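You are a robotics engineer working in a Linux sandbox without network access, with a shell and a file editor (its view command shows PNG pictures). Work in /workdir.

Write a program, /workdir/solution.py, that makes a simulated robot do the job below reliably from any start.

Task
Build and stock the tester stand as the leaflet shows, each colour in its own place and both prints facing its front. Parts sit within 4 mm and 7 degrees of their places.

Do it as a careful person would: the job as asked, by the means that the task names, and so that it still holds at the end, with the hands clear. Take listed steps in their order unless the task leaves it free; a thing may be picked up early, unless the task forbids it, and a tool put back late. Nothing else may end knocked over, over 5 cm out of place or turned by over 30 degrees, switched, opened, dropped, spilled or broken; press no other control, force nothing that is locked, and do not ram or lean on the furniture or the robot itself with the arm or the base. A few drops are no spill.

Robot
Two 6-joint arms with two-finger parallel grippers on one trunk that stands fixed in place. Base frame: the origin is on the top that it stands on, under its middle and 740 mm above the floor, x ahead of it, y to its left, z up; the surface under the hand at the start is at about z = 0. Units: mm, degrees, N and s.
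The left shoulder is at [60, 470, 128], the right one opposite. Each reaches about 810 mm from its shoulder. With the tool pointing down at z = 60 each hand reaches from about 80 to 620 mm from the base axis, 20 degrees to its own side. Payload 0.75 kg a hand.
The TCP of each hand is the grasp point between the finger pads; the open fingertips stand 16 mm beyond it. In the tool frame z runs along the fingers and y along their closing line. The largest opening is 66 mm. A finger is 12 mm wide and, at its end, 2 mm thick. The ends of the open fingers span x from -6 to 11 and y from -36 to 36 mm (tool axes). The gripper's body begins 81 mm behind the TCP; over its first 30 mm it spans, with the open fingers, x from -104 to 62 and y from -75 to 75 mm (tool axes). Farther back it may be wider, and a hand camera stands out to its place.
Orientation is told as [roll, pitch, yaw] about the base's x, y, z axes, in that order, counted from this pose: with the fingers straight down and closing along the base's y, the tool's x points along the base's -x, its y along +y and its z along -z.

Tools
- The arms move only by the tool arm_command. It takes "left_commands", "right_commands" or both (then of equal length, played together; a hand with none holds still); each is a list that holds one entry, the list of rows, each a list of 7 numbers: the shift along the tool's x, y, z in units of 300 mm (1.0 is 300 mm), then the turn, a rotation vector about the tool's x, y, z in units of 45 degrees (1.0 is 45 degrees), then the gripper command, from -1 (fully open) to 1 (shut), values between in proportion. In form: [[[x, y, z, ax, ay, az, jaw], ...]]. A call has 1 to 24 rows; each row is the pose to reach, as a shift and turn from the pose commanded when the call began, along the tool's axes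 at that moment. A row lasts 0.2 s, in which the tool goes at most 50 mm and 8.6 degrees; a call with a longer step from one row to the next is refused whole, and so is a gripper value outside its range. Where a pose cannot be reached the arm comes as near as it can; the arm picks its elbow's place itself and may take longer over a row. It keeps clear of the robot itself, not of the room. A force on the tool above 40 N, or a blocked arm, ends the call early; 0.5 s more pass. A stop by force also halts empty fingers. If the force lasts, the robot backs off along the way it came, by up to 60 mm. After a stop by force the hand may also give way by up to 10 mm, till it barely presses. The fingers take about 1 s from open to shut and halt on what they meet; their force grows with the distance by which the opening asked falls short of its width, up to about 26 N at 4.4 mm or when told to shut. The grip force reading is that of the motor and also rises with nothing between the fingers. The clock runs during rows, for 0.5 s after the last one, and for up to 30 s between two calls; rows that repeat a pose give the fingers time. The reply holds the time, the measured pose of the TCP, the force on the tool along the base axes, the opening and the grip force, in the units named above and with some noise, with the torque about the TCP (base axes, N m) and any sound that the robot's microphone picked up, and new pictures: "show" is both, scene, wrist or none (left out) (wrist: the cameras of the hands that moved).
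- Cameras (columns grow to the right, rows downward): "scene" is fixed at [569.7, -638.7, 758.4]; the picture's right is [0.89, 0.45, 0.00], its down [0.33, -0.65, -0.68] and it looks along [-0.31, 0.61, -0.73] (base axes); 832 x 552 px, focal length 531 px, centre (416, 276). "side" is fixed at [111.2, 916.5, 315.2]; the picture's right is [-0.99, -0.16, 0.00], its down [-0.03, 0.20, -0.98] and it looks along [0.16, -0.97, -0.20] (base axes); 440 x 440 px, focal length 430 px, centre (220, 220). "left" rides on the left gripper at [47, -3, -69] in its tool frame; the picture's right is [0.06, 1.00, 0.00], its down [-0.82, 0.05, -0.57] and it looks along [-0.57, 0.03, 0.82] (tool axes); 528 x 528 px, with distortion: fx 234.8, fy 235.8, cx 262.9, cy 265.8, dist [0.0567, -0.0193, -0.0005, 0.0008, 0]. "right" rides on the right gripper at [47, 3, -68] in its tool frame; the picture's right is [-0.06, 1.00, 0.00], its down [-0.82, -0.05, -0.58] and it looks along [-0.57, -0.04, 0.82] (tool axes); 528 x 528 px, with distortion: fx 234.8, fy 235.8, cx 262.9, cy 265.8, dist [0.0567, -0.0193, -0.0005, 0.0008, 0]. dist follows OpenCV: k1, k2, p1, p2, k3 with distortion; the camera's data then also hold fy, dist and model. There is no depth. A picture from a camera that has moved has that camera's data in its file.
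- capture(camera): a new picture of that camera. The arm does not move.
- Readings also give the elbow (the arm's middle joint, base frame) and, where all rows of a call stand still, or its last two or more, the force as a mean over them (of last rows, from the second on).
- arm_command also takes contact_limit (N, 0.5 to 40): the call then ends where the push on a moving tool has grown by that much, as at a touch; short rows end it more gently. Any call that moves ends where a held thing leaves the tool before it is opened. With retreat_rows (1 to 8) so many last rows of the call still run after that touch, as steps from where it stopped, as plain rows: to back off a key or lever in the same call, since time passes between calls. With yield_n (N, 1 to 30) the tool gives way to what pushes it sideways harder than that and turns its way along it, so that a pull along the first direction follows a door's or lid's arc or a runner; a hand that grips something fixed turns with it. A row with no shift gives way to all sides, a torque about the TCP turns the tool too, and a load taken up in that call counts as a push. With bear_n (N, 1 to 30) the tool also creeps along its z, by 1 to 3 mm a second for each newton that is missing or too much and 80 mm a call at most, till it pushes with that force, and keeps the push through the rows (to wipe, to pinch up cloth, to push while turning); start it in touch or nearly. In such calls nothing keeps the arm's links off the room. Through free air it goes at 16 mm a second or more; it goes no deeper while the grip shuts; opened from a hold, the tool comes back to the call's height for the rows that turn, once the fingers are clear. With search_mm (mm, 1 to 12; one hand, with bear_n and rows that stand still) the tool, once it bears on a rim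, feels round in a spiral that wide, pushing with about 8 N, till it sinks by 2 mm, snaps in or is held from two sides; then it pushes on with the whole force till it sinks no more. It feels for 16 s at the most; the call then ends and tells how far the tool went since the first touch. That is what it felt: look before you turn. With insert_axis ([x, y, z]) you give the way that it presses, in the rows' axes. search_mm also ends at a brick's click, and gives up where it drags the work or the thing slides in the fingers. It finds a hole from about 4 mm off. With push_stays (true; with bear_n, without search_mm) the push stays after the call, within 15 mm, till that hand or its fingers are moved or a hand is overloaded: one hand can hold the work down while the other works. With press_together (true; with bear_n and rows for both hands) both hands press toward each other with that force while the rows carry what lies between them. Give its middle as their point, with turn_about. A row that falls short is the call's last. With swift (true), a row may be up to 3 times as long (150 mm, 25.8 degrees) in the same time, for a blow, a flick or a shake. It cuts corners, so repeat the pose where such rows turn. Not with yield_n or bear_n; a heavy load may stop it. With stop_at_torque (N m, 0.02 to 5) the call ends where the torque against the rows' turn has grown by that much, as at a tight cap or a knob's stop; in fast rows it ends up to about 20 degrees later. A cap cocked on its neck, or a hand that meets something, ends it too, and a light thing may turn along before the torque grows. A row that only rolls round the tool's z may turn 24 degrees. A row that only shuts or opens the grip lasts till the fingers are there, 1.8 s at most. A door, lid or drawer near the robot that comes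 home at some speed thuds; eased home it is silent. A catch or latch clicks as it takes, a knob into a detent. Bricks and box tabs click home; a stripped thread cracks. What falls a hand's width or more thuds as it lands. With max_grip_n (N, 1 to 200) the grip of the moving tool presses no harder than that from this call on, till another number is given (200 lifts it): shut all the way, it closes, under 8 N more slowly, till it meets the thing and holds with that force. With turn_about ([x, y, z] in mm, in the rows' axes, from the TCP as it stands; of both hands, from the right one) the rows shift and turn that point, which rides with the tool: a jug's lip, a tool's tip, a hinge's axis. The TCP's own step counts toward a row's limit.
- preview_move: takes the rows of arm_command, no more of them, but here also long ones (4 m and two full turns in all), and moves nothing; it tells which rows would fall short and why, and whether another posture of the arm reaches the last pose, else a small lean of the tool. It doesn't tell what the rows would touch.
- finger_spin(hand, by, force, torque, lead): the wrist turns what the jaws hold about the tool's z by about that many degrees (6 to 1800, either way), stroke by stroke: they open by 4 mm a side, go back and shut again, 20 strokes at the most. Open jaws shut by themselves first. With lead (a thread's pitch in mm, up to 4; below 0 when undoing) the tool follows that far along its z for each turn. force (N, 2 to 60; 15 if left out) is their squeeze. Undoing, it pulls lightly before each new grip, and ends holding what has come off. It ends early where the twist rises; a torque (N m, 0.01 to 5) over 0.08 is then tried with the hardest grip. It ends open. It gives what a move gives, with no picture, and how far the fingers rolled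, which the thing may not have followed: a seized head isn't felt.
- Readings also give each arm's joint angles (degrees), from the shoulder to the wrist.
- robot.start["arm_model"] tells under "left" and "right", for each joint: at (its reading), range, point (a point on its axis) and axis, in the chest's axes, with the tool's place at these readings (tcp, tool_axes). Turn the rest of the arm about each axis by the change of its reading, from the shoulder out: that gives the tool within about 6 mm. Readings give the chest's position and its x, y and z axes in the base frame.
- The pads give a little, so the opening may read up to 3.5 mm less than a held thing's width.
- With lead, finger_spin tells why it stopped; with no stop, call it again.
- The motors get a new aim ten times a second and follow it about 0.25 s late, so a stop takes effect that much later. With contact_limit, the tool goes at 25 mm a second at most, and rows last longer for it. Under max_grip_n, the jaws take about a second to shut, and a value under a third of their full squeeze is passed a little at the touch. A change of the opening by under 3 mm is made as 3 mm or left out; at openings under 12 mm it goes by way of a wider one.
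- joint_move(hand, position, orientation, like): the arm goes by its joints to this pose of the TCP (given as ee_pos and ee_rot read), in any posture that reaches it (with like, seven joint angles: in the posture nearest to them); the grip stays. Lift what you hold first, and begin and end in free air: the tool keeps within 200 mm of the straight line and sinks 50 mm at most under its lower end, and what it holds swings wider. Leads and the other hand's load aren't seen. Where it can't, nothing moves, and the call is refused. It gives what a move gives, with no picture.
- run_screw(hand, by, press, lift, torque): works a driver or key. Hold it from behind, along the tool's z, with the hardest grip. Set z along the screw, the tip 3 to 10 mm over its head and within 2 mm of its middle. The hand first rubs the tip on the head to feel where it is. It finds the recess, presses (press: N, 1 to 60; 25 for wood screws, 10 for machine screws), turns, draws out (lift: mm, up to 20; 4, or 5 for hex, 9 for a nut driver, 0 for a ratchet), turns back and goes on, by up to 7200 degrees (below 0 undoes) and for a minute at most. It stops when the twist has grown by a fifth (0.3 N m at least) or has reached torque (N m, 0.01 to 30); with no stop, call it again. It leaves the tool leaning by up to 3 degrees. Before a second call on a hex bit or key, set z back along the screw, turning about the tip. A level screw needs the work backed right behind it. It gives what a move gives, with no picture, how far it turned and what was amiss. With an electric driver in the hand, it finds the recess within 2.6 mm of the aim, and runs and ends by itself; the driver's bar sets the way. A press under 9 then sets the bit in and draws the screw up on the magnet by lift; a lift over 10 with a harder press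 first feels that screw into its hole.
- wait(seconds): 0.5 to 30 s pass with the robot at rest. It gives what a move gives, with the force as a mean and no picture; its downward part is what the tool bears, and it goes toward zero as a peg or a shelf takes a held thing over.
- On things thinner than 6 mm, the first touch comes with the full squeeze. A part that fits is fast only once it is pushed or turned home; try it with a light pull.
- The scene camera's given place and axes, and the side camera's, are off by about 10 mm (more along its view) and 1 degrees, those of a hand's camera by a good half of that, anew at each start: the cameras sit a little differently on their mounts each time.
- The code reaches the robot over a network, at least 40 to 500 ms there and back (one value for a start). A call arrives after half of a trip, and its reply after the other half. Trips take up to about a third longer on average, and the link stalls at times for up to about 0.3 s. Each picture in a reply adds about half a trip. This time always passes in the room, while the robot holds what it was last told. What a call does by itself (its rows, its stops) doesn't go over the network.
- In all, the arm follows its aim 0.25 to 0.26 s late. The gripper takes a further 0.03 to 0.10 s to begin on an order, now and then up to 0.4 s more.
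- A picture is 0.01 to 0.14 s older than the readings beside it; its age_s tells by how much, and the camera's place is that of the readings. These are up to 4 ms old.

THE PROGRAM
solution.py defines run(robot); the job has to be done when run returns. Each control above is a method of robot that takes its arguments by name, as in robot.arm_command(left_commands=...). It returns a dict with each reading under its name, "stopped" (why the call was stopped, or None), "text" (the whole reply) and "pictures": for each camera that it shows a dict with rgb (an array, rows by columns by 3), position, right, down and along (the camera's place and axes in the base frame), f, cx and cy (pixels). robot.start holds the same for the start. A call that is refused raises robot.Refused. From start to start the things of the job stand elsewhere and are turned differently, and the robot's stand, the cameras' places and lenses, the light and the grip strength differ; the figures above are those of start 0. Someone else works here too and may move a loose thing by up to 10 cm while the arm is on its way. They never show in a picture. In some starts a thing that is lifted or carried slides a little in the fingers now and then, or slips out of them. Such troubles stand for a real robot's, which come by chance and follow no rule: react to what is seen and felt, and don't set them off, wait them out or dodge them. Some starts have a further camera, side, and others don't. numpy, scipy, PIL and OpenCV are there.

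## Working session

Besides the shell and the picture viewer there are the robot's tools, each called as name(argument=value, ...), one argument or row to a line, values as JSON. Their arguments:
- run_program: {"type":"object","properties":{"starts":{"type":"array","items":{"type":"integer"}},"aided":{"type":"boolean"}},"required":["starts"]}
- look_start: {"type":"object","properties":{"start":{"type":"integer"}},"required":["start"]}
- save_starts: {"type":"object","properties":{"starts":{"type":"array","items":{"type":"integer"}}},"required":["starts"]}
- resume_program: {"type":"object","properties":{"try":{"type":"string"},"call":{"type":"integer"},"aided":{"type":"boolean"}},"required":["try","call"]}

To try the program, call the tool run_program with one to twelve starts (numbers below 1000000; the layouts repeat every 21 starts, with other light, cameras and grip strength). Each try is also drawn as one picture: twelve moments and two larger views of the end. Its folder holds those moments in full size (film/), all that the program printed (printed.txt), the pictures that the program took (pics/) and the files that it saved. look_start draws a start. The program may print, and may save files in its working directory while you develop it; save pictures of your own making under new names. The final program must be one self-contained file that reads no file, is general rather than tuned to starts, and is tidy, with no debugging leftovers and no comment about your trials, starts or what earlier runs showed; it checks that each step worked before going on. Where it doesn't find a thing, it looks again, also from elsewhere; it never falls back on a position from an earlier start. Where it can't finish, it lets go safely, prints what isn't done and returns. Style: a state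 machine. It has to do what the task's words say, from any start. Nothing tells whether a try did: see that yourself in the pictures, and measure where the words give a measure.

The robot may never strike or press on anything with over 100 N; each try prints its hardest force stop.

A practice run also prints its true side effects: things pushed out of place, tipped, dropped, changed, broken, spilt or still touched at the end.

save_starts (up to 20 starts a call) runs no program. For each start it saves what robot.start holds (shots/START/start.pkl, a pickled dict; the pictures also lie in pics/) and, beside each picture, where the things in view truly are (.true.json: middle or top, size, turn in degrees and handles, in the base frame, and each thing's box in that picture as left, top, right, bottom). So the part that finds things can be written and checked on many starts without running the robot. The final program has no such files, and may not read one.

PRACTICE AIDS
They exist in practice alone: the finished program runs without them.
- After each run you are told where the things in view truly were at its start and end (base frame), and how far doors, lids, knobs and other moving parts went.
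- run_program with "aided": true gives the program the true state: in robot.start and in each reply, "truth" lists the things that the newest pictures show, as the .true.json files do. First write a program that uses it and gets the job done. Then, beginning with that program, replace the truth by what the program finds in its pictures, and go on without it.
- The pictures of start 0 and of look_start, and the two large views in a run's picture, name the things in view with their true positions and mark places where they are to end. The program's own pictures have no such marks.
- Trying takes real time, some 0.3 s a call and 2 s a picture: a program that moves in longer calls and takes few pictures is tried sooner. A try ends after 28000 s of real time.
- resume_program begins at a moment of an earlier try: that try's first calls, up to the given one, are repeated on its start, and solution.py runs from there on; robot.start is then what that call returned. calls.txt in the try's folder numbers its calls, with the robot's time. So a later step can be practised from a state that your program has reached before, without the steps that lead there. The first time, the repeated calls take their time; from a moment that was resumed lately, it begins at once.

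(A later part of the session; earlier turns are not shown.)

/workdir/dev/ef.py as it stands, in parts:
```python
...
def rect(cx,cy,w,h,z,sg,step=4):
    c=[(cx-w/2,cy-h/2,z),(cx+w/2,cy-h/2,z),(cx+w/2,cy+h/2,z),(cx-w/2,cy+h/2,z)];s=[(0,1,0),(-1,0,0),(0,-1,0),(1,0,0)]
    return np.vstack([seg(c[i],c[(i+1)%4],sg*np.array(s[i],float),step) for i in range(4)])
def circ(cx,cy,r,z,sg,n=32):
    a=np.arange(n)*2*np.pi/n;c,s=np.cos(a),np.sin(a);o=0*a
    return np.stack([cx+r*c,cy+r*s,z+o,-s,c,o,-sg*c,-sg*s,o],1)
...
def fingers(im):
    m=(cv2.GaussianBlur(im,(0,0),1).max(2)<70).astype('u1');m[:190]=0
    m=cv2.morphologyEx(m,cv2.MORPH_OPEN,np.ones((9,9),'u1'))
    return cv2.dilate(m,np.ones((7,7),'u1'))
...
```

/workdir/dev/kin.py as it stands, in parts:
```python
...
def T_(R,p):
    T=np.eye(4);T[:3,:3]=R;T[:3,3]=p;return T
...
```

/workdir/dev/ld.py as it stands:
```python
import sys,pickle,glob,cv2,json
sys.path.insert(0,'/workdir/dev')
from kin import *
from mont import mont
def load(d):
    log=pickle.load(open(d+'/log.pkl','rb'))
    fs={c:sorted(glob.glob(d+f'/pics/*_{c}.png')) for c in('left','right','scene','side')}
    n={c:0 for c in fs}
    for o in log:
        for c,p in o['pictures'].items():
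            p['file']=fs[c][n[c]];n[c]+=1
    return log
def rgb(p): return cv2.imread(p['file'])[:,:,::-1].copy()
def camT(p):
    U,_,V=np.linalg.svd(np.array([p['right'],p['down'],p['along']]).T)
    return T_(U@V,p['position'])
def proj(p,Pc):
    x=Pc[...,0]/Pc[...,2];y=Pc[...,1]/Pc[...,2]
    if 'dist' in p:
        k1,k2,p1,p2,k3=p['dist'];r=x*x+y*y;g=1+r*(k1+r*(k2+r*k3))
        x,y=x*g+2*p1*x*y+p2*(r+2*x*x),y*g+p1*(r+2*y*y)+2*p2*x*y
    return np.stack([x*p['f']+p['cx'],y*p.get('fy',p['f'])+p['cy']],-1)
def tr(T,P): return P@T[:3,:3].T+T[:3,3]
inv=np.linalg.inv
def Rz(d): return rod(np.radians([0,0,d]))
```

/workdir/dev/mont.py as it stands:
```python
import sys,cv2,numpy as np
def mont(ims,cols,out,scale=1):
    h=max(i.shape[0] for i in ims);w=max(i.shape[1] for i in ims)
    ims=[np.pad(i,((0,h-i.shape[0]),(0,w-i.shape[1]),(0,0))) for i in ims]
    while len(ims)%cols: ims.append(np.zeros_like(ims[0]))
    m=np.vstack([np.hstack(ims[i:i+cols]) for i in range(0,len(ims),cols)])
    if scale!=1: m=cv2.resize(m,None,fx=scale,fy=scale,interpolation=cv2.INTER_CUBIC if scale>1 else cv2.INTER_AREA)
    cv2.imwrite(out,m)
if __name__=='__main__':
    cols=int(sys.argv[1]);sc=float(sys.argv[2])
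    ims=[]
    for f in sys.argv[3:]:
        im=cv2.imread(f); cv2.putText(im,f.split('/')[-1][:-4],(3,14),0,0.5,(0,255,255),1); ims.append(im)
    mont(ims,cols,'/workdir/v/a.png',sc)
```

```bash
cd /workdir
cat > dev/cal3.py <<'E'
from cal1 import *
import collections
res=pickle.load(open('/tmp/cal1.pkl','rb'))
groups={'out':rect(0,0,232,154,22,1),'long':np.vstack([rect(0,64,172,5.5,21,-1),rect(0,-68,172,5.5,21,-1)]),'side':np.vstack([rect(-104,18,7.5,57.5,21,-1),rect(104,18,7.5,57.5,21,-1)]),
'sq':np.vstack([rect(-77.5+31*i,18,22.5,22.5,21,-1) for i in range(6)]),'ci':np.vstack([circ(x,-38,21,21,-1) for x in(-68,0,68)])}
prof=collections.defaultdict(list)
ks=np.arange(-6,4.01,.5)
for (d,h),(k,data) in res.items():
    if (d[-2:],h)!=('13','left'): continue
    W=T_(Rz(-90),[313,9,0])
    for o,C,Cr,Tt in data:
        p=o['pictures'][h];im=cv2.imread(p['file']);bad=fingers(im)
        T=inv(C)@W;g=cv2.GaussianBlur(im.astype('f4'),(0,0),.8)
        cam=inv(T)[:3,3]
        for nm,M in groups.items():
            v=cam-M[:,:3];ang=np.degrees(np.arctan2(-(v*M[:,6:9]).sum(1),v[:,2]))
            P=M[:,None,:3]+ks[None,:,None]*M[:,None,6:9];uv=proj(p,tr(T,P)).astype('f4')
            pr=cv2.remap(im[...,0].astype('f4'),uv[...,0],uv[...,1],cv2.INTER_LINEAR,borderValue=np.nan)
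            ok=np.isfinite(pr).all(1)&(cv2.remap(bad,uv[...,0],uv[...,1],cv2.INTER_NEAREST).max(1)==0)&(np.linalg.norm(v,axis=1)<230)
            for a,x in zip(ang[ok],pr[ok]): prof[nm,int(np.clip(np.round(a/20),-2,2))*20].append(x/x[-1])
print('offset mm ',' '.join('%4.1f'%x for x in ks))
for key in sorted(prof): print('%-5s %4d'%key,' '.join('%4.0f'%x for x in 100*np.median(prof[key],0)),len(prof[key]))
E
python3 dev/cal3.py
```

```text
offset mm  -6.0 -5.5 -5.0 -4.5 -4.0 -3.5 -3.0 -2.5 -2.0 -1.5 -1.0 -0.5  0.0  0.5  1.0  1.5  2.0  2.5  3.0  3.5  4.0
ci     -40   93   92   91   90   89   88   87   87   86   85   85   88   94  101  101  101  101  100  100  100  100 6
ci     -20   93   92   90   89   87   85   83   81   79   77   76   80   88   97  100  101  100  100  100  100  100 204
ci       0   90   88   86   84   82   79   77   74   71   68   66   71   81   90   96  100  100  100  100  100  100 420
ci      20   83   80   76   71   68   65   61   57   49   44   45   52   66   77   84   94   99  100  100  100  100 232
ci      40   69   61   57   54   49   39   31   31   32   33   34   41   53   64   70   76   86   96  100  100  100 31
long   -40   62   52   38   28   24   23   23   21   20   26   45   76   98  104  103  101  101  100  100  100  100 31
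long   -20   87   72   52   37   34   32   30   27   23   20   32   63   87   99  101  100  100  100  100  100  100 365
long     0   89   74   56   32   22   16   14   13   14   16   28   54   78   92   98  100  100  100  100  100  100 498
long    20   96   83   57   28   16   19   25   28   31   34   38   53   68   77   89   96  100  100  100  100  100 453
long    40  100   94   72   43   24   20   21   22   22   23   26   36   51   58   62   71   85   97  101  101  100 33
out    -40   49   49   48   48   48   48   47   47   46   46   48   56   74   92  100  100  100  100  100  100  100 135
out    -20   46   46   45   45   44   44   44   43   43   42   43   50   70   95  101  101  101  100  100  100  100 478
out      0   43   42   41   40   38   36   37   39   38   40   43   47   76   96  102  102  101  101  100  100  100 225
side   -40   31   25   24   24   25   25   24   23   22   24   38   60   82   98  101  101  101  100  100  100  100 39
side   -20   45   44   43   43   42   38   33   33   30   29   40   64   88   99  100  101  100  100  100  100  100 55
side     0   20   20   20   18   18   18   17   17   17   22   32   49   63   79   93  100  100  100  100  100  100 11
side    20   29   30   32   33   36   41   42   42   44   45   49   57   75   85   92   97  100  100  100  100  100 57
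side    40   23   20   22   23   23   24   23   22   24   30   40   52   71   79   84   91   97  100  101  100  100 34
sq     -40   86   86   85   84   83   83   82   80   78   75   74   82   93   98  101  101  100  100  100  100  100 7
sq     -20   84   82   80   77   74   71   68   66   64   63   67   75   86   96  100  100  100  100  100  100  100 170
sq       0   81   79   77   75   72   69   67   65   62   61   67   76   84   92   97  100  100  100  100  100  100 468
sq      20   79   77   74   72   69   67   64   60   55   55   60   71   83   88   92   97  100  100  100  100  100 296
sq      40   77   76   76   74   65   56   46   39   36   41   53   66   75   78   84   93   97  100  100  100  100 12
```

```bash
cd /workdir; mkdir -p dev/src; cat > dev/src/10_geometry.py <<'E'
import itertools

import cv2
import numpy as np
from scipy.optimize import least_squares, linear_sum_assignment
from scipy.spatial.transform import Rotation

DEG = np.pi / 180
UP = np.array([0.0, 0.0, 1.0])
TOOL_DOWN = np.diag([-1.0, 1.0, -1.0])


class Setback(Exception):
    """A step did not work out; the state machine decides how to go on."""


# ---------------------------------------------------------------- geometry

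def pose(rotation=None, position=(0, 0, 0)):
    result = np.eye(4)
    if rotation is not None:
        result[:3, :3] = rotation
    result[:3, 3] = position
    return result


def shift(x=0.0, y=0.0, z=0.0):
    return pose(None, (x, y, z))


def turn(x=0.0, y=0.0, z=0.0):
    """The pose of a rotation vector in degrees."""
    return twist(np.array([0, 0, 0, x * DEG, y * DEG, z * DEG]))


def twist(vector):
    return pose(cv2.Rodrigues(np.array(vector[3:], float))[0], vector[:3])


def untwist(poses):
    return np.concatenate([poses[..., :3, 3], Rotation.from_matrix(poses[..., :3, :3]).as_rotvec()], -1)


def planar(x, y, yaw=0.0, z=0.0):
    return shift(x, y, z) @ turn(z=yaw)


def yaw_of(place):
    return np.arctan2(place[1, 0] - place[0, 1], place[0, 0] + place[1, 1]) / DEG


def levelled(place, z=0.0):
    return planar(place[0, 3], place[1, 3], yaw_of(place), z)


def inv(poses):
    return np.linalg.inv(poses)


def apply(place, points):
    return np.asarray(points, float) @ place[:3, :3].T + place[:3, 3]


def norm(vectors):
    return np.linalg.norm(vectors, axis=-1)


def cross_matrix(v):
    return np.array([[0, -v[2], v[1]], [v[2], 0, -v[0]], [-v[1], v[0], 0]])


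def adjoint(place):
    """Carries a small twist from the frame of `place` to its parent frame."""
    result = np.kron(np.eye(2), place[:3, :3])
    result[:3, 3:] = cross_matrix(place[:3, 3]) @ place[:3, :3]
    return result


def spread(mm, degrees):
    """A diagonal pose covariance."""
    return np.diag(np.r_[np.broadcast_to(mm, 3), np.broadcast_to(degrees, 3) * DEG] ** 2)


def moved(covariance, place):
    return adjoint(place) @ covariance @ adjoint(place).T


def axis_turns(axis, angles):
    i, j = (axis + 1) % 3, (axis + 2) % 3
    result = np.zeros(np.shape(angles) + (3, 3))
    result[..., axis, axis] = 1
    result[..., i, i] = result[..., j, j] = np.cos(angles)
    result[..., j, i] = np.sin(angles)
    result[..., i, j] = -np.sin(angles)
    return result


class Solid:
    """A box, or an upright cylinder, given by its centre pose and half sizes."""

    def __init__(self, place, half, is_round=False):
        self.place, self.half, self.is_round = place, np.array(half, float), is_round

    def at(self, place):
        return Solid(place @ self.place, self.half, self.is_round)

    def local(self, points):
        return (points - self.place[:3, 3]) @ self.place[:3, :3]

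    def distance(self, points):
        local = self.local(points)
        if self.is_round:
            excess = np.stack([norm(local[..., :2]) - self.half[0], abs(local[..., 2]) - self.half[2]], -1)
        else:
            excess = abs(local) - self.half
        return norm(np.maximum(excess, 0)) + np.minimum(excess.max(-1), 0)

    def hides(self, eye, points, grow=0.0):
        """Which of the points the solid hides from the eye."""
        start = self.local(eye)
        way = self.local(points) - start
        way = np.where(abs(way) < 1e-9, 1e-9, way)
        a, b = (-self.half - grow - start) / way, (self.half + grow - start) / way
        enter, leave = np.minimum(a, b).max(-1), np.maximum(a, b).min(-1)
        return (enter < leave) & (enter < 1) & (leave > 0)

    def surface(self, step):
        """Points all over the solid's surface."""
        axes = [np.linspace(-h, h, int(np.ceil(2 * h / step)) + 1) for h in self.half]
        points = np.stack(np.meshgrid(*axes), -1).reshape(-1, 3)
        points = points[np.isclose(abs(points), self.half).any(1)]
        if self.is_round:
            points[:, :2] *= np.minimum(1, self.half[0] / (norm(points[:, :2]) + 1e-9))[:, None]
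        return apply(self.place, points)


def block(width, depth, bottom, top, x=0.0, y=0.0, is_round=False):
    return Solid(shift(x, y, (bottom + top) / 2), (width / 2, depth / 2, (top - bottom) / 2), is_round)

E
cat > dev/src/20_chain.py <<'E'

# ---------------------------------------------------------------- kinematics

class Chain:
    """An arm with a waist, two pitching joints and a spherical wrist. Angles are in radians."""

    JOINTS = [0, 1, 3, 4, 5, 6]
    WRIST_TO_TOOL = np.array([[0.0, 0, 1], [0, 1, 0], [-1, 0, 0]])

    def __init__(self, model, chest):
        points = np.array(model["point"])[self.JOINTS] + chest
        side = np.sign(model["axis"][0][2])
        self.signs = np.array([side, 1, 1, side, 1, side])
        self.limits = np.sort(np.array(model["range"])[self.JOINTS] * self.signs[:, None] * DEG)
        at = self.angles(model["at"])
        self.shoulder = points[1]
        self.upper = (axis_turns(2, at[0]) @ axis_turns(1, at[1])).T @ (points[2] - points[1]) * [1, 0, 1]
        self.forearm = norm(points[4] - points[2])
        self.hand = norm(np.array(model["tcp"]) + chest - points[4])
        self.reach = norm(self.upper) + self.forearm

    def angles(self, reading):
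        return np.array(reading)[self.JOINTS] * self.signs * DEG

    def frames(self, q):
        """The joints' axes, a point on each, and the tool's pose."""
        q = np.asarray(q)
        waist = axis_turns(2, q[..., 0])
        forearm = waist @ axis_turns(1, q[..., 1] + q[..., 2] - np.pi / 2)
        rolled = forearm @ axis_turns(0, q[..., 3])
        hand = rolled @ axis_turns(1, q[..., 4])
        elbow = self.shoulder + waist @ axis_turns(1, q[..., 1]) @ self.upper
        wrist = elbow + forearm[..., 0] * self.forearm
        tool = np.tile(np.eye(4), q.shape[:-1] + (1, 1))
        tool[..., :3, :3] = hand @ axis_turns(0, q[..., 5]) @ self.WRIST_TO_TOOL
        tool[..., :3, 3] = wrist + hand[..., 0] * self.hand
        axes = np.stack([waist[..., 2], waist[..., 1], waist[..., 1], forearm[..., 0], rolled[..., 1], hand[..., 0]], -2)
        shoulder = np.broadcast_to(self.shoulder, elbow.shape)
        return axes, np.stack([shoulder, shoulder, elbow, wrist, wrist, wrist], -2), tool

    def forward(self, q):
        return self.frames(q)[2]

    def jacobian(self, q, point):
        """How a point that rides with the tool moves, and how the tool turns, with each joint."""
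        axes, origins, _ = self.frames(q)
        return np.vstack([np.cross(axes, point - origins).T, axes.T])

    def load(self, q):
        """The torque of the arm's own weight at each joint, in relative units."""
        axes, origins, tool = self.frames(q)
        elbow, wrist = origins[..., 2, :], origins[..., 4, :]
        masses = ((0.3, (self.shoulder + elbow) / 2, 2), (0.3, (elbow + wrist) / 2, 3),
                  (0.4, (wrist + tool[..., :3, 3]) / 2, 5))
        return sum(mass * (np.arange(6) < joints) * (axes * np.cross(centre[..., None, :] - origins, -UP)).sum(-1)
                   for mass, centre, joints in masses) / 300

    def inverse(self, tool):
        """The elbow-up joint angles for tool poses; the arm is stretched toward a pose out of reach."""
        way = tool[..., :3, 3] - tool[..., :3, 2] * self.hand - self.shoulder
        upper, lean = norm(self.upper), np.arctan2(self.upper[0], self.upper[2])
        distance = np.clip(norm(way), 20, self.reach - 1e-6)
        waist = np.arctan2(way[..., 1], way[..., 0])
        inner = np.arccos(np.clip((upper ** 2 + distance ** 2 - self.forearm ** 2) / (2 * upper * distance), -1, 1))
        shoulder = np.arctan2(norm(way[..., :2]), way[..., 2]) - inner - lean
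        elbow = np.arccos((distance ** 2 - upper ** 2 - self.forearm ** 2) / (2 * upper * self.forearm)) + lean
        forearm = axis_turns(2, waist) @ axis_turns(1, shoulder + elbow - np.pi / 2)
        rest = np.swapaxes(forearm, -1, -2) @ tool[..., :3, :3] @ self.WRIST_TO_TOOL.T
        return np.stack([waist, shoulder, elbow, np.arctan2(rest[..., 1, 0], -rest[..., 2, 0]),
                         np.arccos(np.clip(rest[..., 0, 0], -1, 1)), np.arctan2(rest[..., 0, 1], rest[..., 0, 2])], -1)

    def workable(self, q):
        """Whether the angles keep clear of the joints' ends and of the singular postures."""
        low = np.maximum(self.limits[:, 0] + 6 * DEG, np.array([-150, -90, 23, -110, 14, -180]) * DEG)
        high = np.minimum(self.limits[:, 1] - 6 * DEG, np.array([150, 90, 165, 110, 180, 180]) * DEG)
        return ((q > low) & (q < high)).all(-1)

E
cat > dev/src/30_arm.py <<'E'

# ---------------------------------------------------------------- one arm

class Arm:
    """Moves one soft arm. Poses are true ones: the calibration stands between them and the readings."""

    OPEN = 66.0
    FRICTION = np.array([0.15, 0.70, 0.25, 0.12, 0.22, 0.15]) * DEG
    CALIBRATION_SPREAD = np.r_[np.array([1.5, 2, 2, 3, 3, 3]) * DEG, np.array([1, 1, 1, 1]) * DEG,
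                               5, 5, 12, np.full(3, 0.6 * DEG)]

    def __init__(self, robot, name):
        self.robot, self.name = robot, name
        start = robot.start
        self.chain = Chain(start["arm_model"][name], np.round(start["chest position"]))
        self.calibration = np.zeros(len(self.CALIBRATION_SPREAD))
        self.nominal_mount = inv(self._read_pose(start)) @ camera_pose(start["pictures"][name])
        self.read(start)
        self.aim = self.q.copy()
        self.bias = np.zeros(6)
        self.opening = self.OPEN
        self.held = None

    def _read_pose(self, reply):
        rotation = Rotation.from_euler("xyz", reply[self.name + "_ee_rot"], degrees=True).as_matrix()
        return pose(rotation @ TOOL_DOWN, reply[self.name + "_ee_pos"])

    def read(self, reply):
        """Takes over a reply's readings; the joint angles are refined with the finer tool pose."""
        q = self.chain.angles(reply[self.name + "_joint angles"])
        tool, told = self.chain.forward(q), self._read_pose(reply)
        error = np.r_[told[:3, 3] - tool[:3, 3], untwist(told @ inv(tool))[3:]]
        weights = 1 / np.array([0.15] * 3 + [0.04 * DEG] * 3)
        system = np.vstack([self.chain.jacobian(q, tool[:3, 3]) * weights[:, None], np.eye(6) / (0.04 * DEG)])
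        self.q = q + np.linalg.lstsq(system, np.r_[error * weights, np.zeros(6)], rcond=None)[0]
        self.gap = reply[self.name + "_finger_gap"]
        self.force = np.array(reply[self.name + "_contact_force"])

    def joint_errors(self, q, calibration=None):
        calibration = self.calibration if calibration is None else calibration
        return calibration[:6] + np.r_[0, calibration[6:10], 0] * self.chain.load(q)

    def mount(self, calibration=None):
        calibration = self.calibration if calibration is None else calibration
        return self.nominal_mount @ twist(calibration[10:])

    def tool(self, q=None, calibration=None):
        q = self.q if q is None else q
        return self.chain.forward(q + self.joint_errors(q, calibration))

    def joints(self, tool):
        """The readings at which the tool truly has these poses."""
        true = self.chain.inverse(tool)
        return true - self.joint_errors(true - self.joint_errors(true))

    def reaches(self, tool):
        true = self.chain.inverse(tool)
        return self.chain.workable(true) & self.chain.workable(true - self.joint_errors(true))

    def play(self, aims, **options):
        """Sends one row for each set of joint aims. Returns why the arm was stopped, or None."""
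        jaw = float(np.clip(1 - 2 * self.opening / self.OPEN, -1, 1))
        for first in range(0, len(aims), 24):
            part = np.array(aims[first:first + 24])
            steps = untwist(inv(self.chain.forward(self.aim)) @ self.chain.forward(part))
            rows = [(step / np.repeat([300, 45 * DEG], 3)).tolist() + [jaw] for step in steps]
            reply = self.robot.arm_command(**{self.name + "_commands": [rows]}, **options)
            self.read(reply)
            self.aim = part[-1]
            if reply["stopped"]:
                self.aim = self.q + self.bias
                return reply["stopped"]
        return None

    def _rows_between(self, start, end, speed):
        """Joint aims from start to end, no farther apart than a row allows."""
        poses = self.chain.forward(np.linspace(start, end, 9))
        steps = untwist(inv(poses[:-1]) @ poses[1:])
        count = 8 * max(norm(steps[:, :3]).max() / speed, norm(steps[:, 3:]).max() / (7.5 * DEG))
        return list(np.linspace(start, end, int(count) + 2)[1:])

    def follow(self, path, speed=35.0, rest=1, **options):
        """Runs through joint waypoints, leading each joint by its friction."""
        aims, last, heading = [self.aim], self.q, np.zeros(6)
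        for waypoint in path:
            heading = np.where(abs(waypoint - last) > 0.05 * DEG, np.sign(waypoint - last), heading)
            aims += self._rows_between(aims[-1], waypoint + self.bias + heading * self.FRICTION, speed)
            last = waypoint
        return self.play(aims[1:] + aims[-1:] * rest, **options)

    def learn_bias(self, before, rate=0.7):
        """After a move in free air, learns how far the aims lead the joints apart from the friction."""
        travel = self.q - before
        lead = self.aim - self.q
        moved_joints = abs(travel) > 0.12 * DEG
        self.bias += moved_joints * rate * (lead - np.sign(travel) * self.FRICTION - self.bias)
        self.bias = np.clip(self.bias, lead - 1.3 * self.FRICTION, lead + 1.3 * self.FRICTION)

    def error(self, goal, point):
        """How far a point of the tool frame, and the tool's turn, are from the goal."""
        tool = self.tool()
        return np.r_[apply(goal, point) - apply(tool, point), untwist(goal @ inv(tool))[3:]]

    def settle(self, goal, point=(0, 0, 0), across=0.5, height=1.5, angle=0.5, rounds=12):
        """Nudges the joints till the point and the tool's turn are within the tolerances of the goal."""
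        tolerance = np.array([across, across, height] + [angle * DEG] * 3)
        for _ in range(rounds):
            error = self.error(goal, point) / tolerance
            if max(norm(error[:2]), abs(error[2]), norm(error[3:])) < 1:
                return True
            system = self.chain.jacobian(self.q + self.joint_errors(self.q), apply(self.tool(), point))
            step = sparse_step(system / tolerance[:, None], error, self.FRICTION)
            lead = self.aim - self.q - self.bias
            pushing = np.sign(step) * np.maximum(self.FRICTION, lead * np.sign(step))
            resting = np.clip(lead, -0.6 * self.FRICTION, 0.6 * self.FRICTION)
            before = self.q
            aim = self.q + self.bias + np.where(step == 0, resting, step + pushing)
            if self.play(self._rows_between(self.aim, aim, 15.0) + [aim]):
                raise Setback("the %s arm met something" % self.name)
            self.learn_bias(before)
        return False

    def set_opening(self, opening, rows=5):
        self.opening = opening
        self.play([self.aim] * rows)

    def look(self):
        picture = self.robot.capture(camera=self.name)["pictures"][self.name]
        return View(picture, self)


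def sparse_step(system, error, effort):
    """The joint step that best removes the error while it moves as few sticky joints as it can."""
    best, least = None, np.inf
    for chosen in itertools.product((False, True), repeat=6):
        chosen = np.array(chosen)
        if chosen.any():
            step = np.zeros(6)
            step[chosen] = np.linalg.lstsq(system[:, chosen], error, rcond=None)[0]
            scatter = (system[:, chosen] * (0.2 * effort[chosen] + 0.02 * DEG)) ** 2
            cost = ((system @ step - error) ** 2).sum() + 0.3 * scatter.sum()
            if cost < least:
                best, least = step, cost
    return best

E
cat > dev/src/40_view.py <<'E'

# ---------------------------------------------------------------- pictures

def camera_pose(picture):
    left, _, right = np.linalg.svd(np.array([picture["right"], picture["down"], picture["along"]]).T)
    return pose(left @ right, picture["position"])

E
cat > dev/exp3.py <<'E'
def line(a,goal,n=6):
    t0=a.tool();d=untwist(inv(t0)@goal)
    return [a.joints(t0@twist(d*s)) for s in np.linspace(0,1,n+1)[1:]]
def run(robot):
    np.set_printoptions(precision=2,suppress=True,linewidth=200)
    rng=np.random.default_rng(0)
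    arms=[Arm(robot,'left'),Arm(robot,'right')]
    def goto(a,T):
        b=a.q;a.follow([a.joints(T)]);a.learn_bias(b)
    D=pose(TOOL_DOWN)
    for a,o,sg in((arms[0],arms[1],1),(arms[1],arms[0],-1)):
        goto(o,shift(280,-sg*350,250)@D)
        n=0
        while n<8:
            T=planar(rng.uniform(180,400),sg*rng.uniform(-40,150),rng.uniform(-120,120),rng.uniform(150,180))@turn(y=rng.uniform(-15,15))@D
            if not(a.reaches(T) and a.reaches(shift(z=25)@T)): continue
            n+=1
            goto(a,shift(z=25)@T);goto(a,T)
            pt=(0,0,60);sc=np.array([1,1,1,1/DEG,1/DEG,1/DEG])
            e0=a.error(T,pt)*sc
            k=0
            while not a.settle(T,pt,rounds=1) and k<14:
                k+=1
                if n<=2: print('     ',a.error(T,pt)*sc,(a.aim-a.q-a.bias)/DEG)
            es=[]
            for dz in (4,8,12,20):
                G=shift(z=-dz)@T;b=a.q;a.follow([a.joints(G)],speed=5);a.learn_bias(b);es.append(a.error(G,pt)[:3].round(1).tolist())
            print(a.name,'first',e0,'rounds',k,'bias',a.bias/DEG,'descent',es)
E
cat dev/src/[1-4]*.py dev/exp3.py > solution.py
```

```text
(no output)
```

run_program(
  starts=[13],
)

```text
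start 13: the program ran to its end; ended at 258 s after 198 calls; force stops 0; side effects: none; picture: runs/007_start13/film.png
truly, at the start (base frame, mm): tester plinth middle [313.0, 9.0, 11.0], turned -90.0 degrees; side panel middle [266.0, 340.0, 38.0], turned -90.0 degrees; side panel middle [266.0, 260.0, 38.0], turned -90.0 degrees; header card middle [431.0, 300.0, 72.0], turned -90.0 degrees; front strip middle [356.0, 300.0, 22.0], turned -90.0 degrees; lipstick deck middle [468.0, -201.0, 17.0], turned -90.0 degrees; beige lipstick middle [391.0, -243.0, 37.0], turned -150.0 degrees; pink lipstick middle [450.0, -39.0, 37.0], turned 8.0 degrees; orange lipstick middle [169.0, -207.0, 37.0], turned -124.0 degrees; red lipstick middle [291.0, -309.0, 37.0], turned -67.0 degrees; purple lipstick middle [94.0, 30.0, 37.0], turned -50.0 degrees; brown lipstick middle [165.0, -2.0, 37.0], turned -144.0 degrees; green balm pot middle [404.0, -369.0, 14.0], turned 130.0 degrees; yellow balm pot middle [141.0, -315.0, 14.0], turned 53.0 degrees; blue balm pot middle [325.0, -412.0, 14.0], turned 26.0 degrees; leaflet middle [631.0, 52.0, 133.0], turned -91.0 degrees
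truly, at the end (base frame, mm): tester plinth middle [313.0, 9.0, 11.0], turned -90.0 degrees; side panel middle [266.0, 340.0, 38.0], turned -90.0 degrees; side panel middle [266.0, 260.0, 38.0], turned -90.0 degrees; header card middle [431.0, 300.0, 72.0], turned -90.0 degrees; front strip middle [356.0, 300.0, 22.0], turned -90.0 degrees; lipstick deck middle [468.0, -201.0, 17.0], turned -90.0 degrees; beige lipstick middle [391.0, -243.0, 37.0], turned -150.0 degrees; pink lipstick middle [450.0, -39.0, 37.0], turned 8.0 degrees; orange lipstick middle [169.0, -207.0, 37.0], turned -124.0 degrees; red lipstick middle [291.0, -309.0, 37.0], turned -67.0 degrees; purple lipstick middle [94.0, 30.0, 37.0], turned -50.0 degrees; brown lipstick middle [165.0, -2.0, 37.0], turned -144.0 degrees; green balm pot middle [404.0, -369.0, 14.0], turned 130.0 degrees; yellow balm pot middle [141.0, -315.0, 14.0], turned 53.0 degrees; blue balm pot middle [325.0, -412.0, 14.0], turned 26.0 degrees; wooden rest middle [468.0, -201.0, 7.0], turned -90.0 degrees
t [[-0.5, -0.1, 1.0], [1.2, 0.9, -1.3], [-1.1, -0.5, 1.4], [-0.3, 0.4, -1.7]]
left first [ 1.7   2.46  1.8   0.19 -0.24  0.15] rounds 6 bias [ 0.01 -0.08 -0.56 -0.06  0.25  0.  ] descent [[-0.6, 1.2, 0.2], [-0.3, 0.5, -0.9], [0.2, 0.1, 1.8], [0.5, -0.8, -1.2]]
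left first [ 0.6   1.21 -2.2   0.3  -0.04 -0.13] rounds 7 bias [ 0.21 -0.15 -0.05 -0.22  0.12  0.29] descent [[0.8, 1.2, -1.9], [0.9, 0.3, 1.0], [-0.0, -0.2, -0.6], [-0.3, 0.6, -1.1]]
      [-0.04  1.91  0.75  0.45 -0.13  0.23] [-0.08 -0.58 -0.33  0.16  0.2  -0.2 ]
      [-0.9  -2.44  1.58 -0.49  0.08 -0.06] [-0.1  -0.4  -0.33  0.13  0.02 -0.15]
      [ 0.38  0.86 -1.86  0.09 -0.12  0.27] [-0.08 -0.33 -0.2  -0.14  0.1   0.08]
      [-0.45 -1.31 -1.62 -0.38  0.04 -0.05] [-0.09 -0.34  0.33 -0.08 -0.21 -0.14]
      [-0.3   0.02  1.34  0.01 -0.06 -0.04] [-0.08 -0.34  0.21 -0.09 -0.13  0.2 ]
right first [-0.67  0.78  5.64  0.43 -0.07  0.17] rounds 5 bias [ 0.03 -1.34  0.93  0.3  -0.43 -0.04] descent [[1.8, -0.1, -0.9], [0.9, 0.8, 5.1], [0.7, 0.4, 2.1], [0.6, 0.5, 1.5]]
      [-0.16 -1.5  -1.03 -0.64 -0.21  0.12] [-0.09 -0.35  0.25 -0.01 -0.13  0.2 ]
      [ 0.17  0.04 -0.69 -0.2  -0.12  0.1 ] [ 0.2  -0.34  0.15 -0.16  0.21  0.2 ]
right first [-0.78  0.5  -0.94 -0.01  0.18 -0.05] rounds 2 bias [ 0.05 -1.06  0.66  0.13 -0.5   0.04] descent [[1.0, -0.2, -1.1], [0.3, -1.1, -2.2], [-0.1, 0.8, 0.7], [0.1, 1.2, 1.3]]
right first [-0.75  1.53  1.71 -0.05 -0.08  0.6 ] rounds 4 bias [ 0.15 -0.55  0.46  0.09 -0.22  0.09] descent [[0.7, 0.3, 0.6], [0.6, -0.9, -1.7], [-0.1, -1.1, -0.9], [-0.4, 1.3, 0.1]]
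right first [-0.52 -1.25 -1.36 -0.21  0.14 -0.29] rounds 4 bias [ 0.08 -0.7   0.3   0.3  -0.06 -0.05] descent [[-0.3, 0.4, -1.8], [-0.1, -1.2, -1.1], [0.5, 0.2, 1.1], [0.2, 0.3, 0.7]]
right first [ 0.77 -1.12  0.35 -0.02  0.01 -0.19] rounds 13 bias [ 0.11 -0.83  0.65  0.   -0.3   0.07] descent [[0.1, -0.3, 1.4], [0.4, -0.2, -1.1], [-0.4, -0.1, -2.3], [-0.5, -0.8, -1.7]]
right first [-2.05 -0.78 -0.43 -0.56  0.44 -0.12] rounds 7 bias [ 0.1  -0.67  0.68  0.17 -0.42  0.15] descent [[-0.7, -0.3, -2.4], [1.2, 0.1, 3.3], [-0.5, 0.3, 0.5], [0.0, -0.2, -0.8]]
right first [-1.05  0.03  0.14  0.15  0.02 -0.07] rounds 1 bias [ 0.14 -0.41  0.11 -0.22 -0.1   0.14] descent [[-0.2, -0.7, -0.5], [-0.1, 0.5, -1.2], [1.1, -0.7, -0.3], [-0.9, 1.5, -0.9]]
right first [-2.87  0.14  1.89  0.21 -0.13 -0.25] rounds 1 bias [ 0.2  -0.97  0.43  0.06 -0.3   0.12] descent [[0.6, -0.1, -0.5], [0.1, 0.9, 0.5], [1.4, -0.3, -2.8], [0.6, -0.9, -0.6]]
```

```bash
cd /workdir; cat > dev/exp4.py <<'E'
def run(robot):
    np.set_printoptions(precision=2,suppress=True,linewidth=250)
    a=Arm(robot,'left');D=pose(TOOL_DOWN)
    b=a.q;a.follow([a.joints(shift(280,50,160)@D)]);a.learn_bias(b)
    for j in (0,1,2,3,4):
        base=a.aim.copy();q0=a.q.copy();out=[]
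        st=0.1 if j==1 else 0.05
        for k in list(range(1,25))+list(range(23,-1,-1)):
            aim=base.copy();aim[j]+=k*st*DEG
            a.play([aim]);out.append((a.q-q0)[j]/DEG)
        print(j,'up',(np.array(out[:24])*100).round().astype(int));print('  down',(np.array(out[24:])*100).round().astype(int))
    b=a.q;a.follow([a.joints(shift(300,30,140)@D)],rest=0)
    q0=a.q
    for i in range(4):
        a.read(robot.wait(seconds=0.5));print('creep',(a.q-q0)/DEG)
    rng=np.random.default_rng(0)
    for mode in(0,1,2):
      E=[]
      for i in range(8):
        aim=a.joints(shift(280,50,160)@D)+rng.normal(0,1,6)*DEG
        amp=np.array([.4,1.2,.6,.4,.6,.4])*DEG
        if mode==0: rows=[aim]*3
        if mode==1: rows=[aim+amp*(-1)**k*(1-k/10) for k in range(11)]
        if mode==2: rows=[aim+amp*2*(-1)**k*(1-k/20) for k in range(21)]
        a.play([aim]+rows);E.append((aim-a.q)/DEG)
      print('dither',mode,np.mean(E,0),np.std(E,0))
E
cat dev/src/[1-4]*.py dev/exp4.py > solution.py
```

```text
(no output)
```

run_program(
  starts=[13],
)

```text
start 13: the program crashed; ended at 225 s after 263 calls; force stops 0; side effects: none; picture: runs/008_start13/film.png
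truly, at the start (base frame, mm): tester plinth middle [313.0, 9.0, 11.0], turned -90.0 degrees; side panel middle [266.0, 340.0, 38.0], turned -90.0 degrees; side panel middle [266.0, 260.0, 38.0], turned -90.0 degrees; header card middle [431.0, 300.0, 72.0], turned -90.0 degrees; front strip middle [356.0, 300.0, 22.0], turned -90.0 degrees; lipstick deck middle [468.0, -201.0, 17.0], turned -90.0 degrees; beige lipstick middle [391.0, -243.0, 37.0], turned -150.0 degrees; pink lipstick middle [450.0, -39.0, 37.0], turned 8.0 degrees; orange lipstick middle [169.0, -207.0, 37.0], turned -124.0 degrees; red lipstick middle [291.0, -309.0, 37.0], turned -67.0 degrees; purple lipstick middle [94.0, 30.0, 37.0], turned -50.0 degrees; brown lipstick middle [165.0, -2.0, 37.0], turned -144.0 degrees; green balm pot middle [404.0, -369.0, 14.0], turned 130.0 degrees; yellow balm pot middle [141.0, -315.0, 14.0], turned 53.0 degrees; blue balm pot middle [325.0, -412.0, 14.0], turned 26.0 degrees; leaflet middle [631.0, 52.0, 133.0], turned -91.0 degrees
truly, at the end (base frame, mm): tester plinth middle [313.0, 9.0, 11.0], turned -90.0 degrees; side panel middle [266.0, 340.0, 38.0], turned -90.0 degrees; side panel middle [266.0, 260.0, 38.0], turned -90.0 degrees; header card middle [431.0, 300.0, 72.0], turned -90.0 degrees; front strip middle [356.0, 300.0, 22.0], turned -90.0 degrees; lipstick deck middle [468.0, -201.0, 17.0], turned -90.0 degrees; beige lipstick middle [391.0, -243.0, 37.0], turned -150.0 degrees; pink lipstick middle [450.0, -39.0, 37.0], turned 8.0 degrees; orange lipstick middle [169.0, -207.0, 37.0], turned -124.0 degrees; red lipstick middle [291.0, -309.0, 37.0], turned -67.0 degrees; purple lipstick middle [94.0, 30.0, 37.0], turned -50.0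 degrees; brown lipstick middle [165.0, -2.0, 37.0], turned -144.0 degrees; green balm pot middle [404.0, -369.0, 14.0], turned 130.0 degrees; yellow balm pot middle [141.0, -315.0, 14.0], turned 53.0 degrees; blue balm pot middle [325.0, -412.0, 14.0], turned 26.0 degrees; wooden rest middle [468.0, -201.0, 7.0], turned -90.0 degrees
0 up [  1   2  19  19  20  20  32  35  48  48  48  51  64  65  67  85  86  99  99  99 108 108 108 118]
  down [118 118 118 119 118 108 107 107 107  96  96  86  74  73  64  64  64  57  49  44  36  36  28  27]
1 up [ -1   0  -2  -2  -2  -2  -1  -2   2   4   8   7   6  59  60  61  61  88  89 136 137 137 137 139]
  down [148 149 149 149 149 149 149 149 149 150 149 147 146 143 141 140 139 134 114 113 111 107  89  84]
2 up [ -3  -6  -6  -5  13  18  36  62  70  71  76  96  97  97  99  98  99 110 127 128 135 139 138 139]
  down [145 149 155 155 155 153 145 147 108 106 106 105 105  99  98  95  67  66  48  48  47  45  44  37]
3 up [ -2  -2  33  33  33  33  37  37  37  37  35  65  66  70  70  70  70  70  71  72 105 109 109 109]
  down [109 109 109 109 109 109 109 109 109 109 109  71  71  71  67  67  67  67  67  66  66  47  27  29]
4 up [-3 -2 -3  1  1  1  1  1 22 22 22 20 20 31 31 32 34 30 30 87 87 88 87 88]
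  down [88 88 88 88 89 81 81 81 81 91 91 93 93 41 30 27 28 23 23 22 22 29 29 30]
creep [-0.01  0.03 -0.1   0.02 -0.03 -0.01]
creep [ 0.01  0.05 -0.15  0.02 -0.06  0.  ]
creep [ 0.01  0.08 -0.2   0.02 -0.06  0.  ]
creep [ 0.01  0.09 -0.21  0.02 -0.07  0.  ]
dither 0 [ 0.03 -0.46 -0.09 -0.09  0.08  0.01] [0.07 0.56 0.44 0.16 0.28 0.14]
dither 1 [-0.02 -0.19 -0.3  -0.13  0.21 -0.06] [0.08 0.28 0.12 0.04 0.18 0.07]
Traceback (most recent call last):
  File "solution.py", line 393, in run
    a.play([aim]+rows);E.append((aim-a.q)/DEG)
    ~~~~~~^^^^^^^^^^^^
  File "solution.py", line 283, in play
    reply = self.robot.arm_command(**{self.name + "_commands": [rows]}, **options)
Refused: row 3 steps farther than a row can; nothing moved
```

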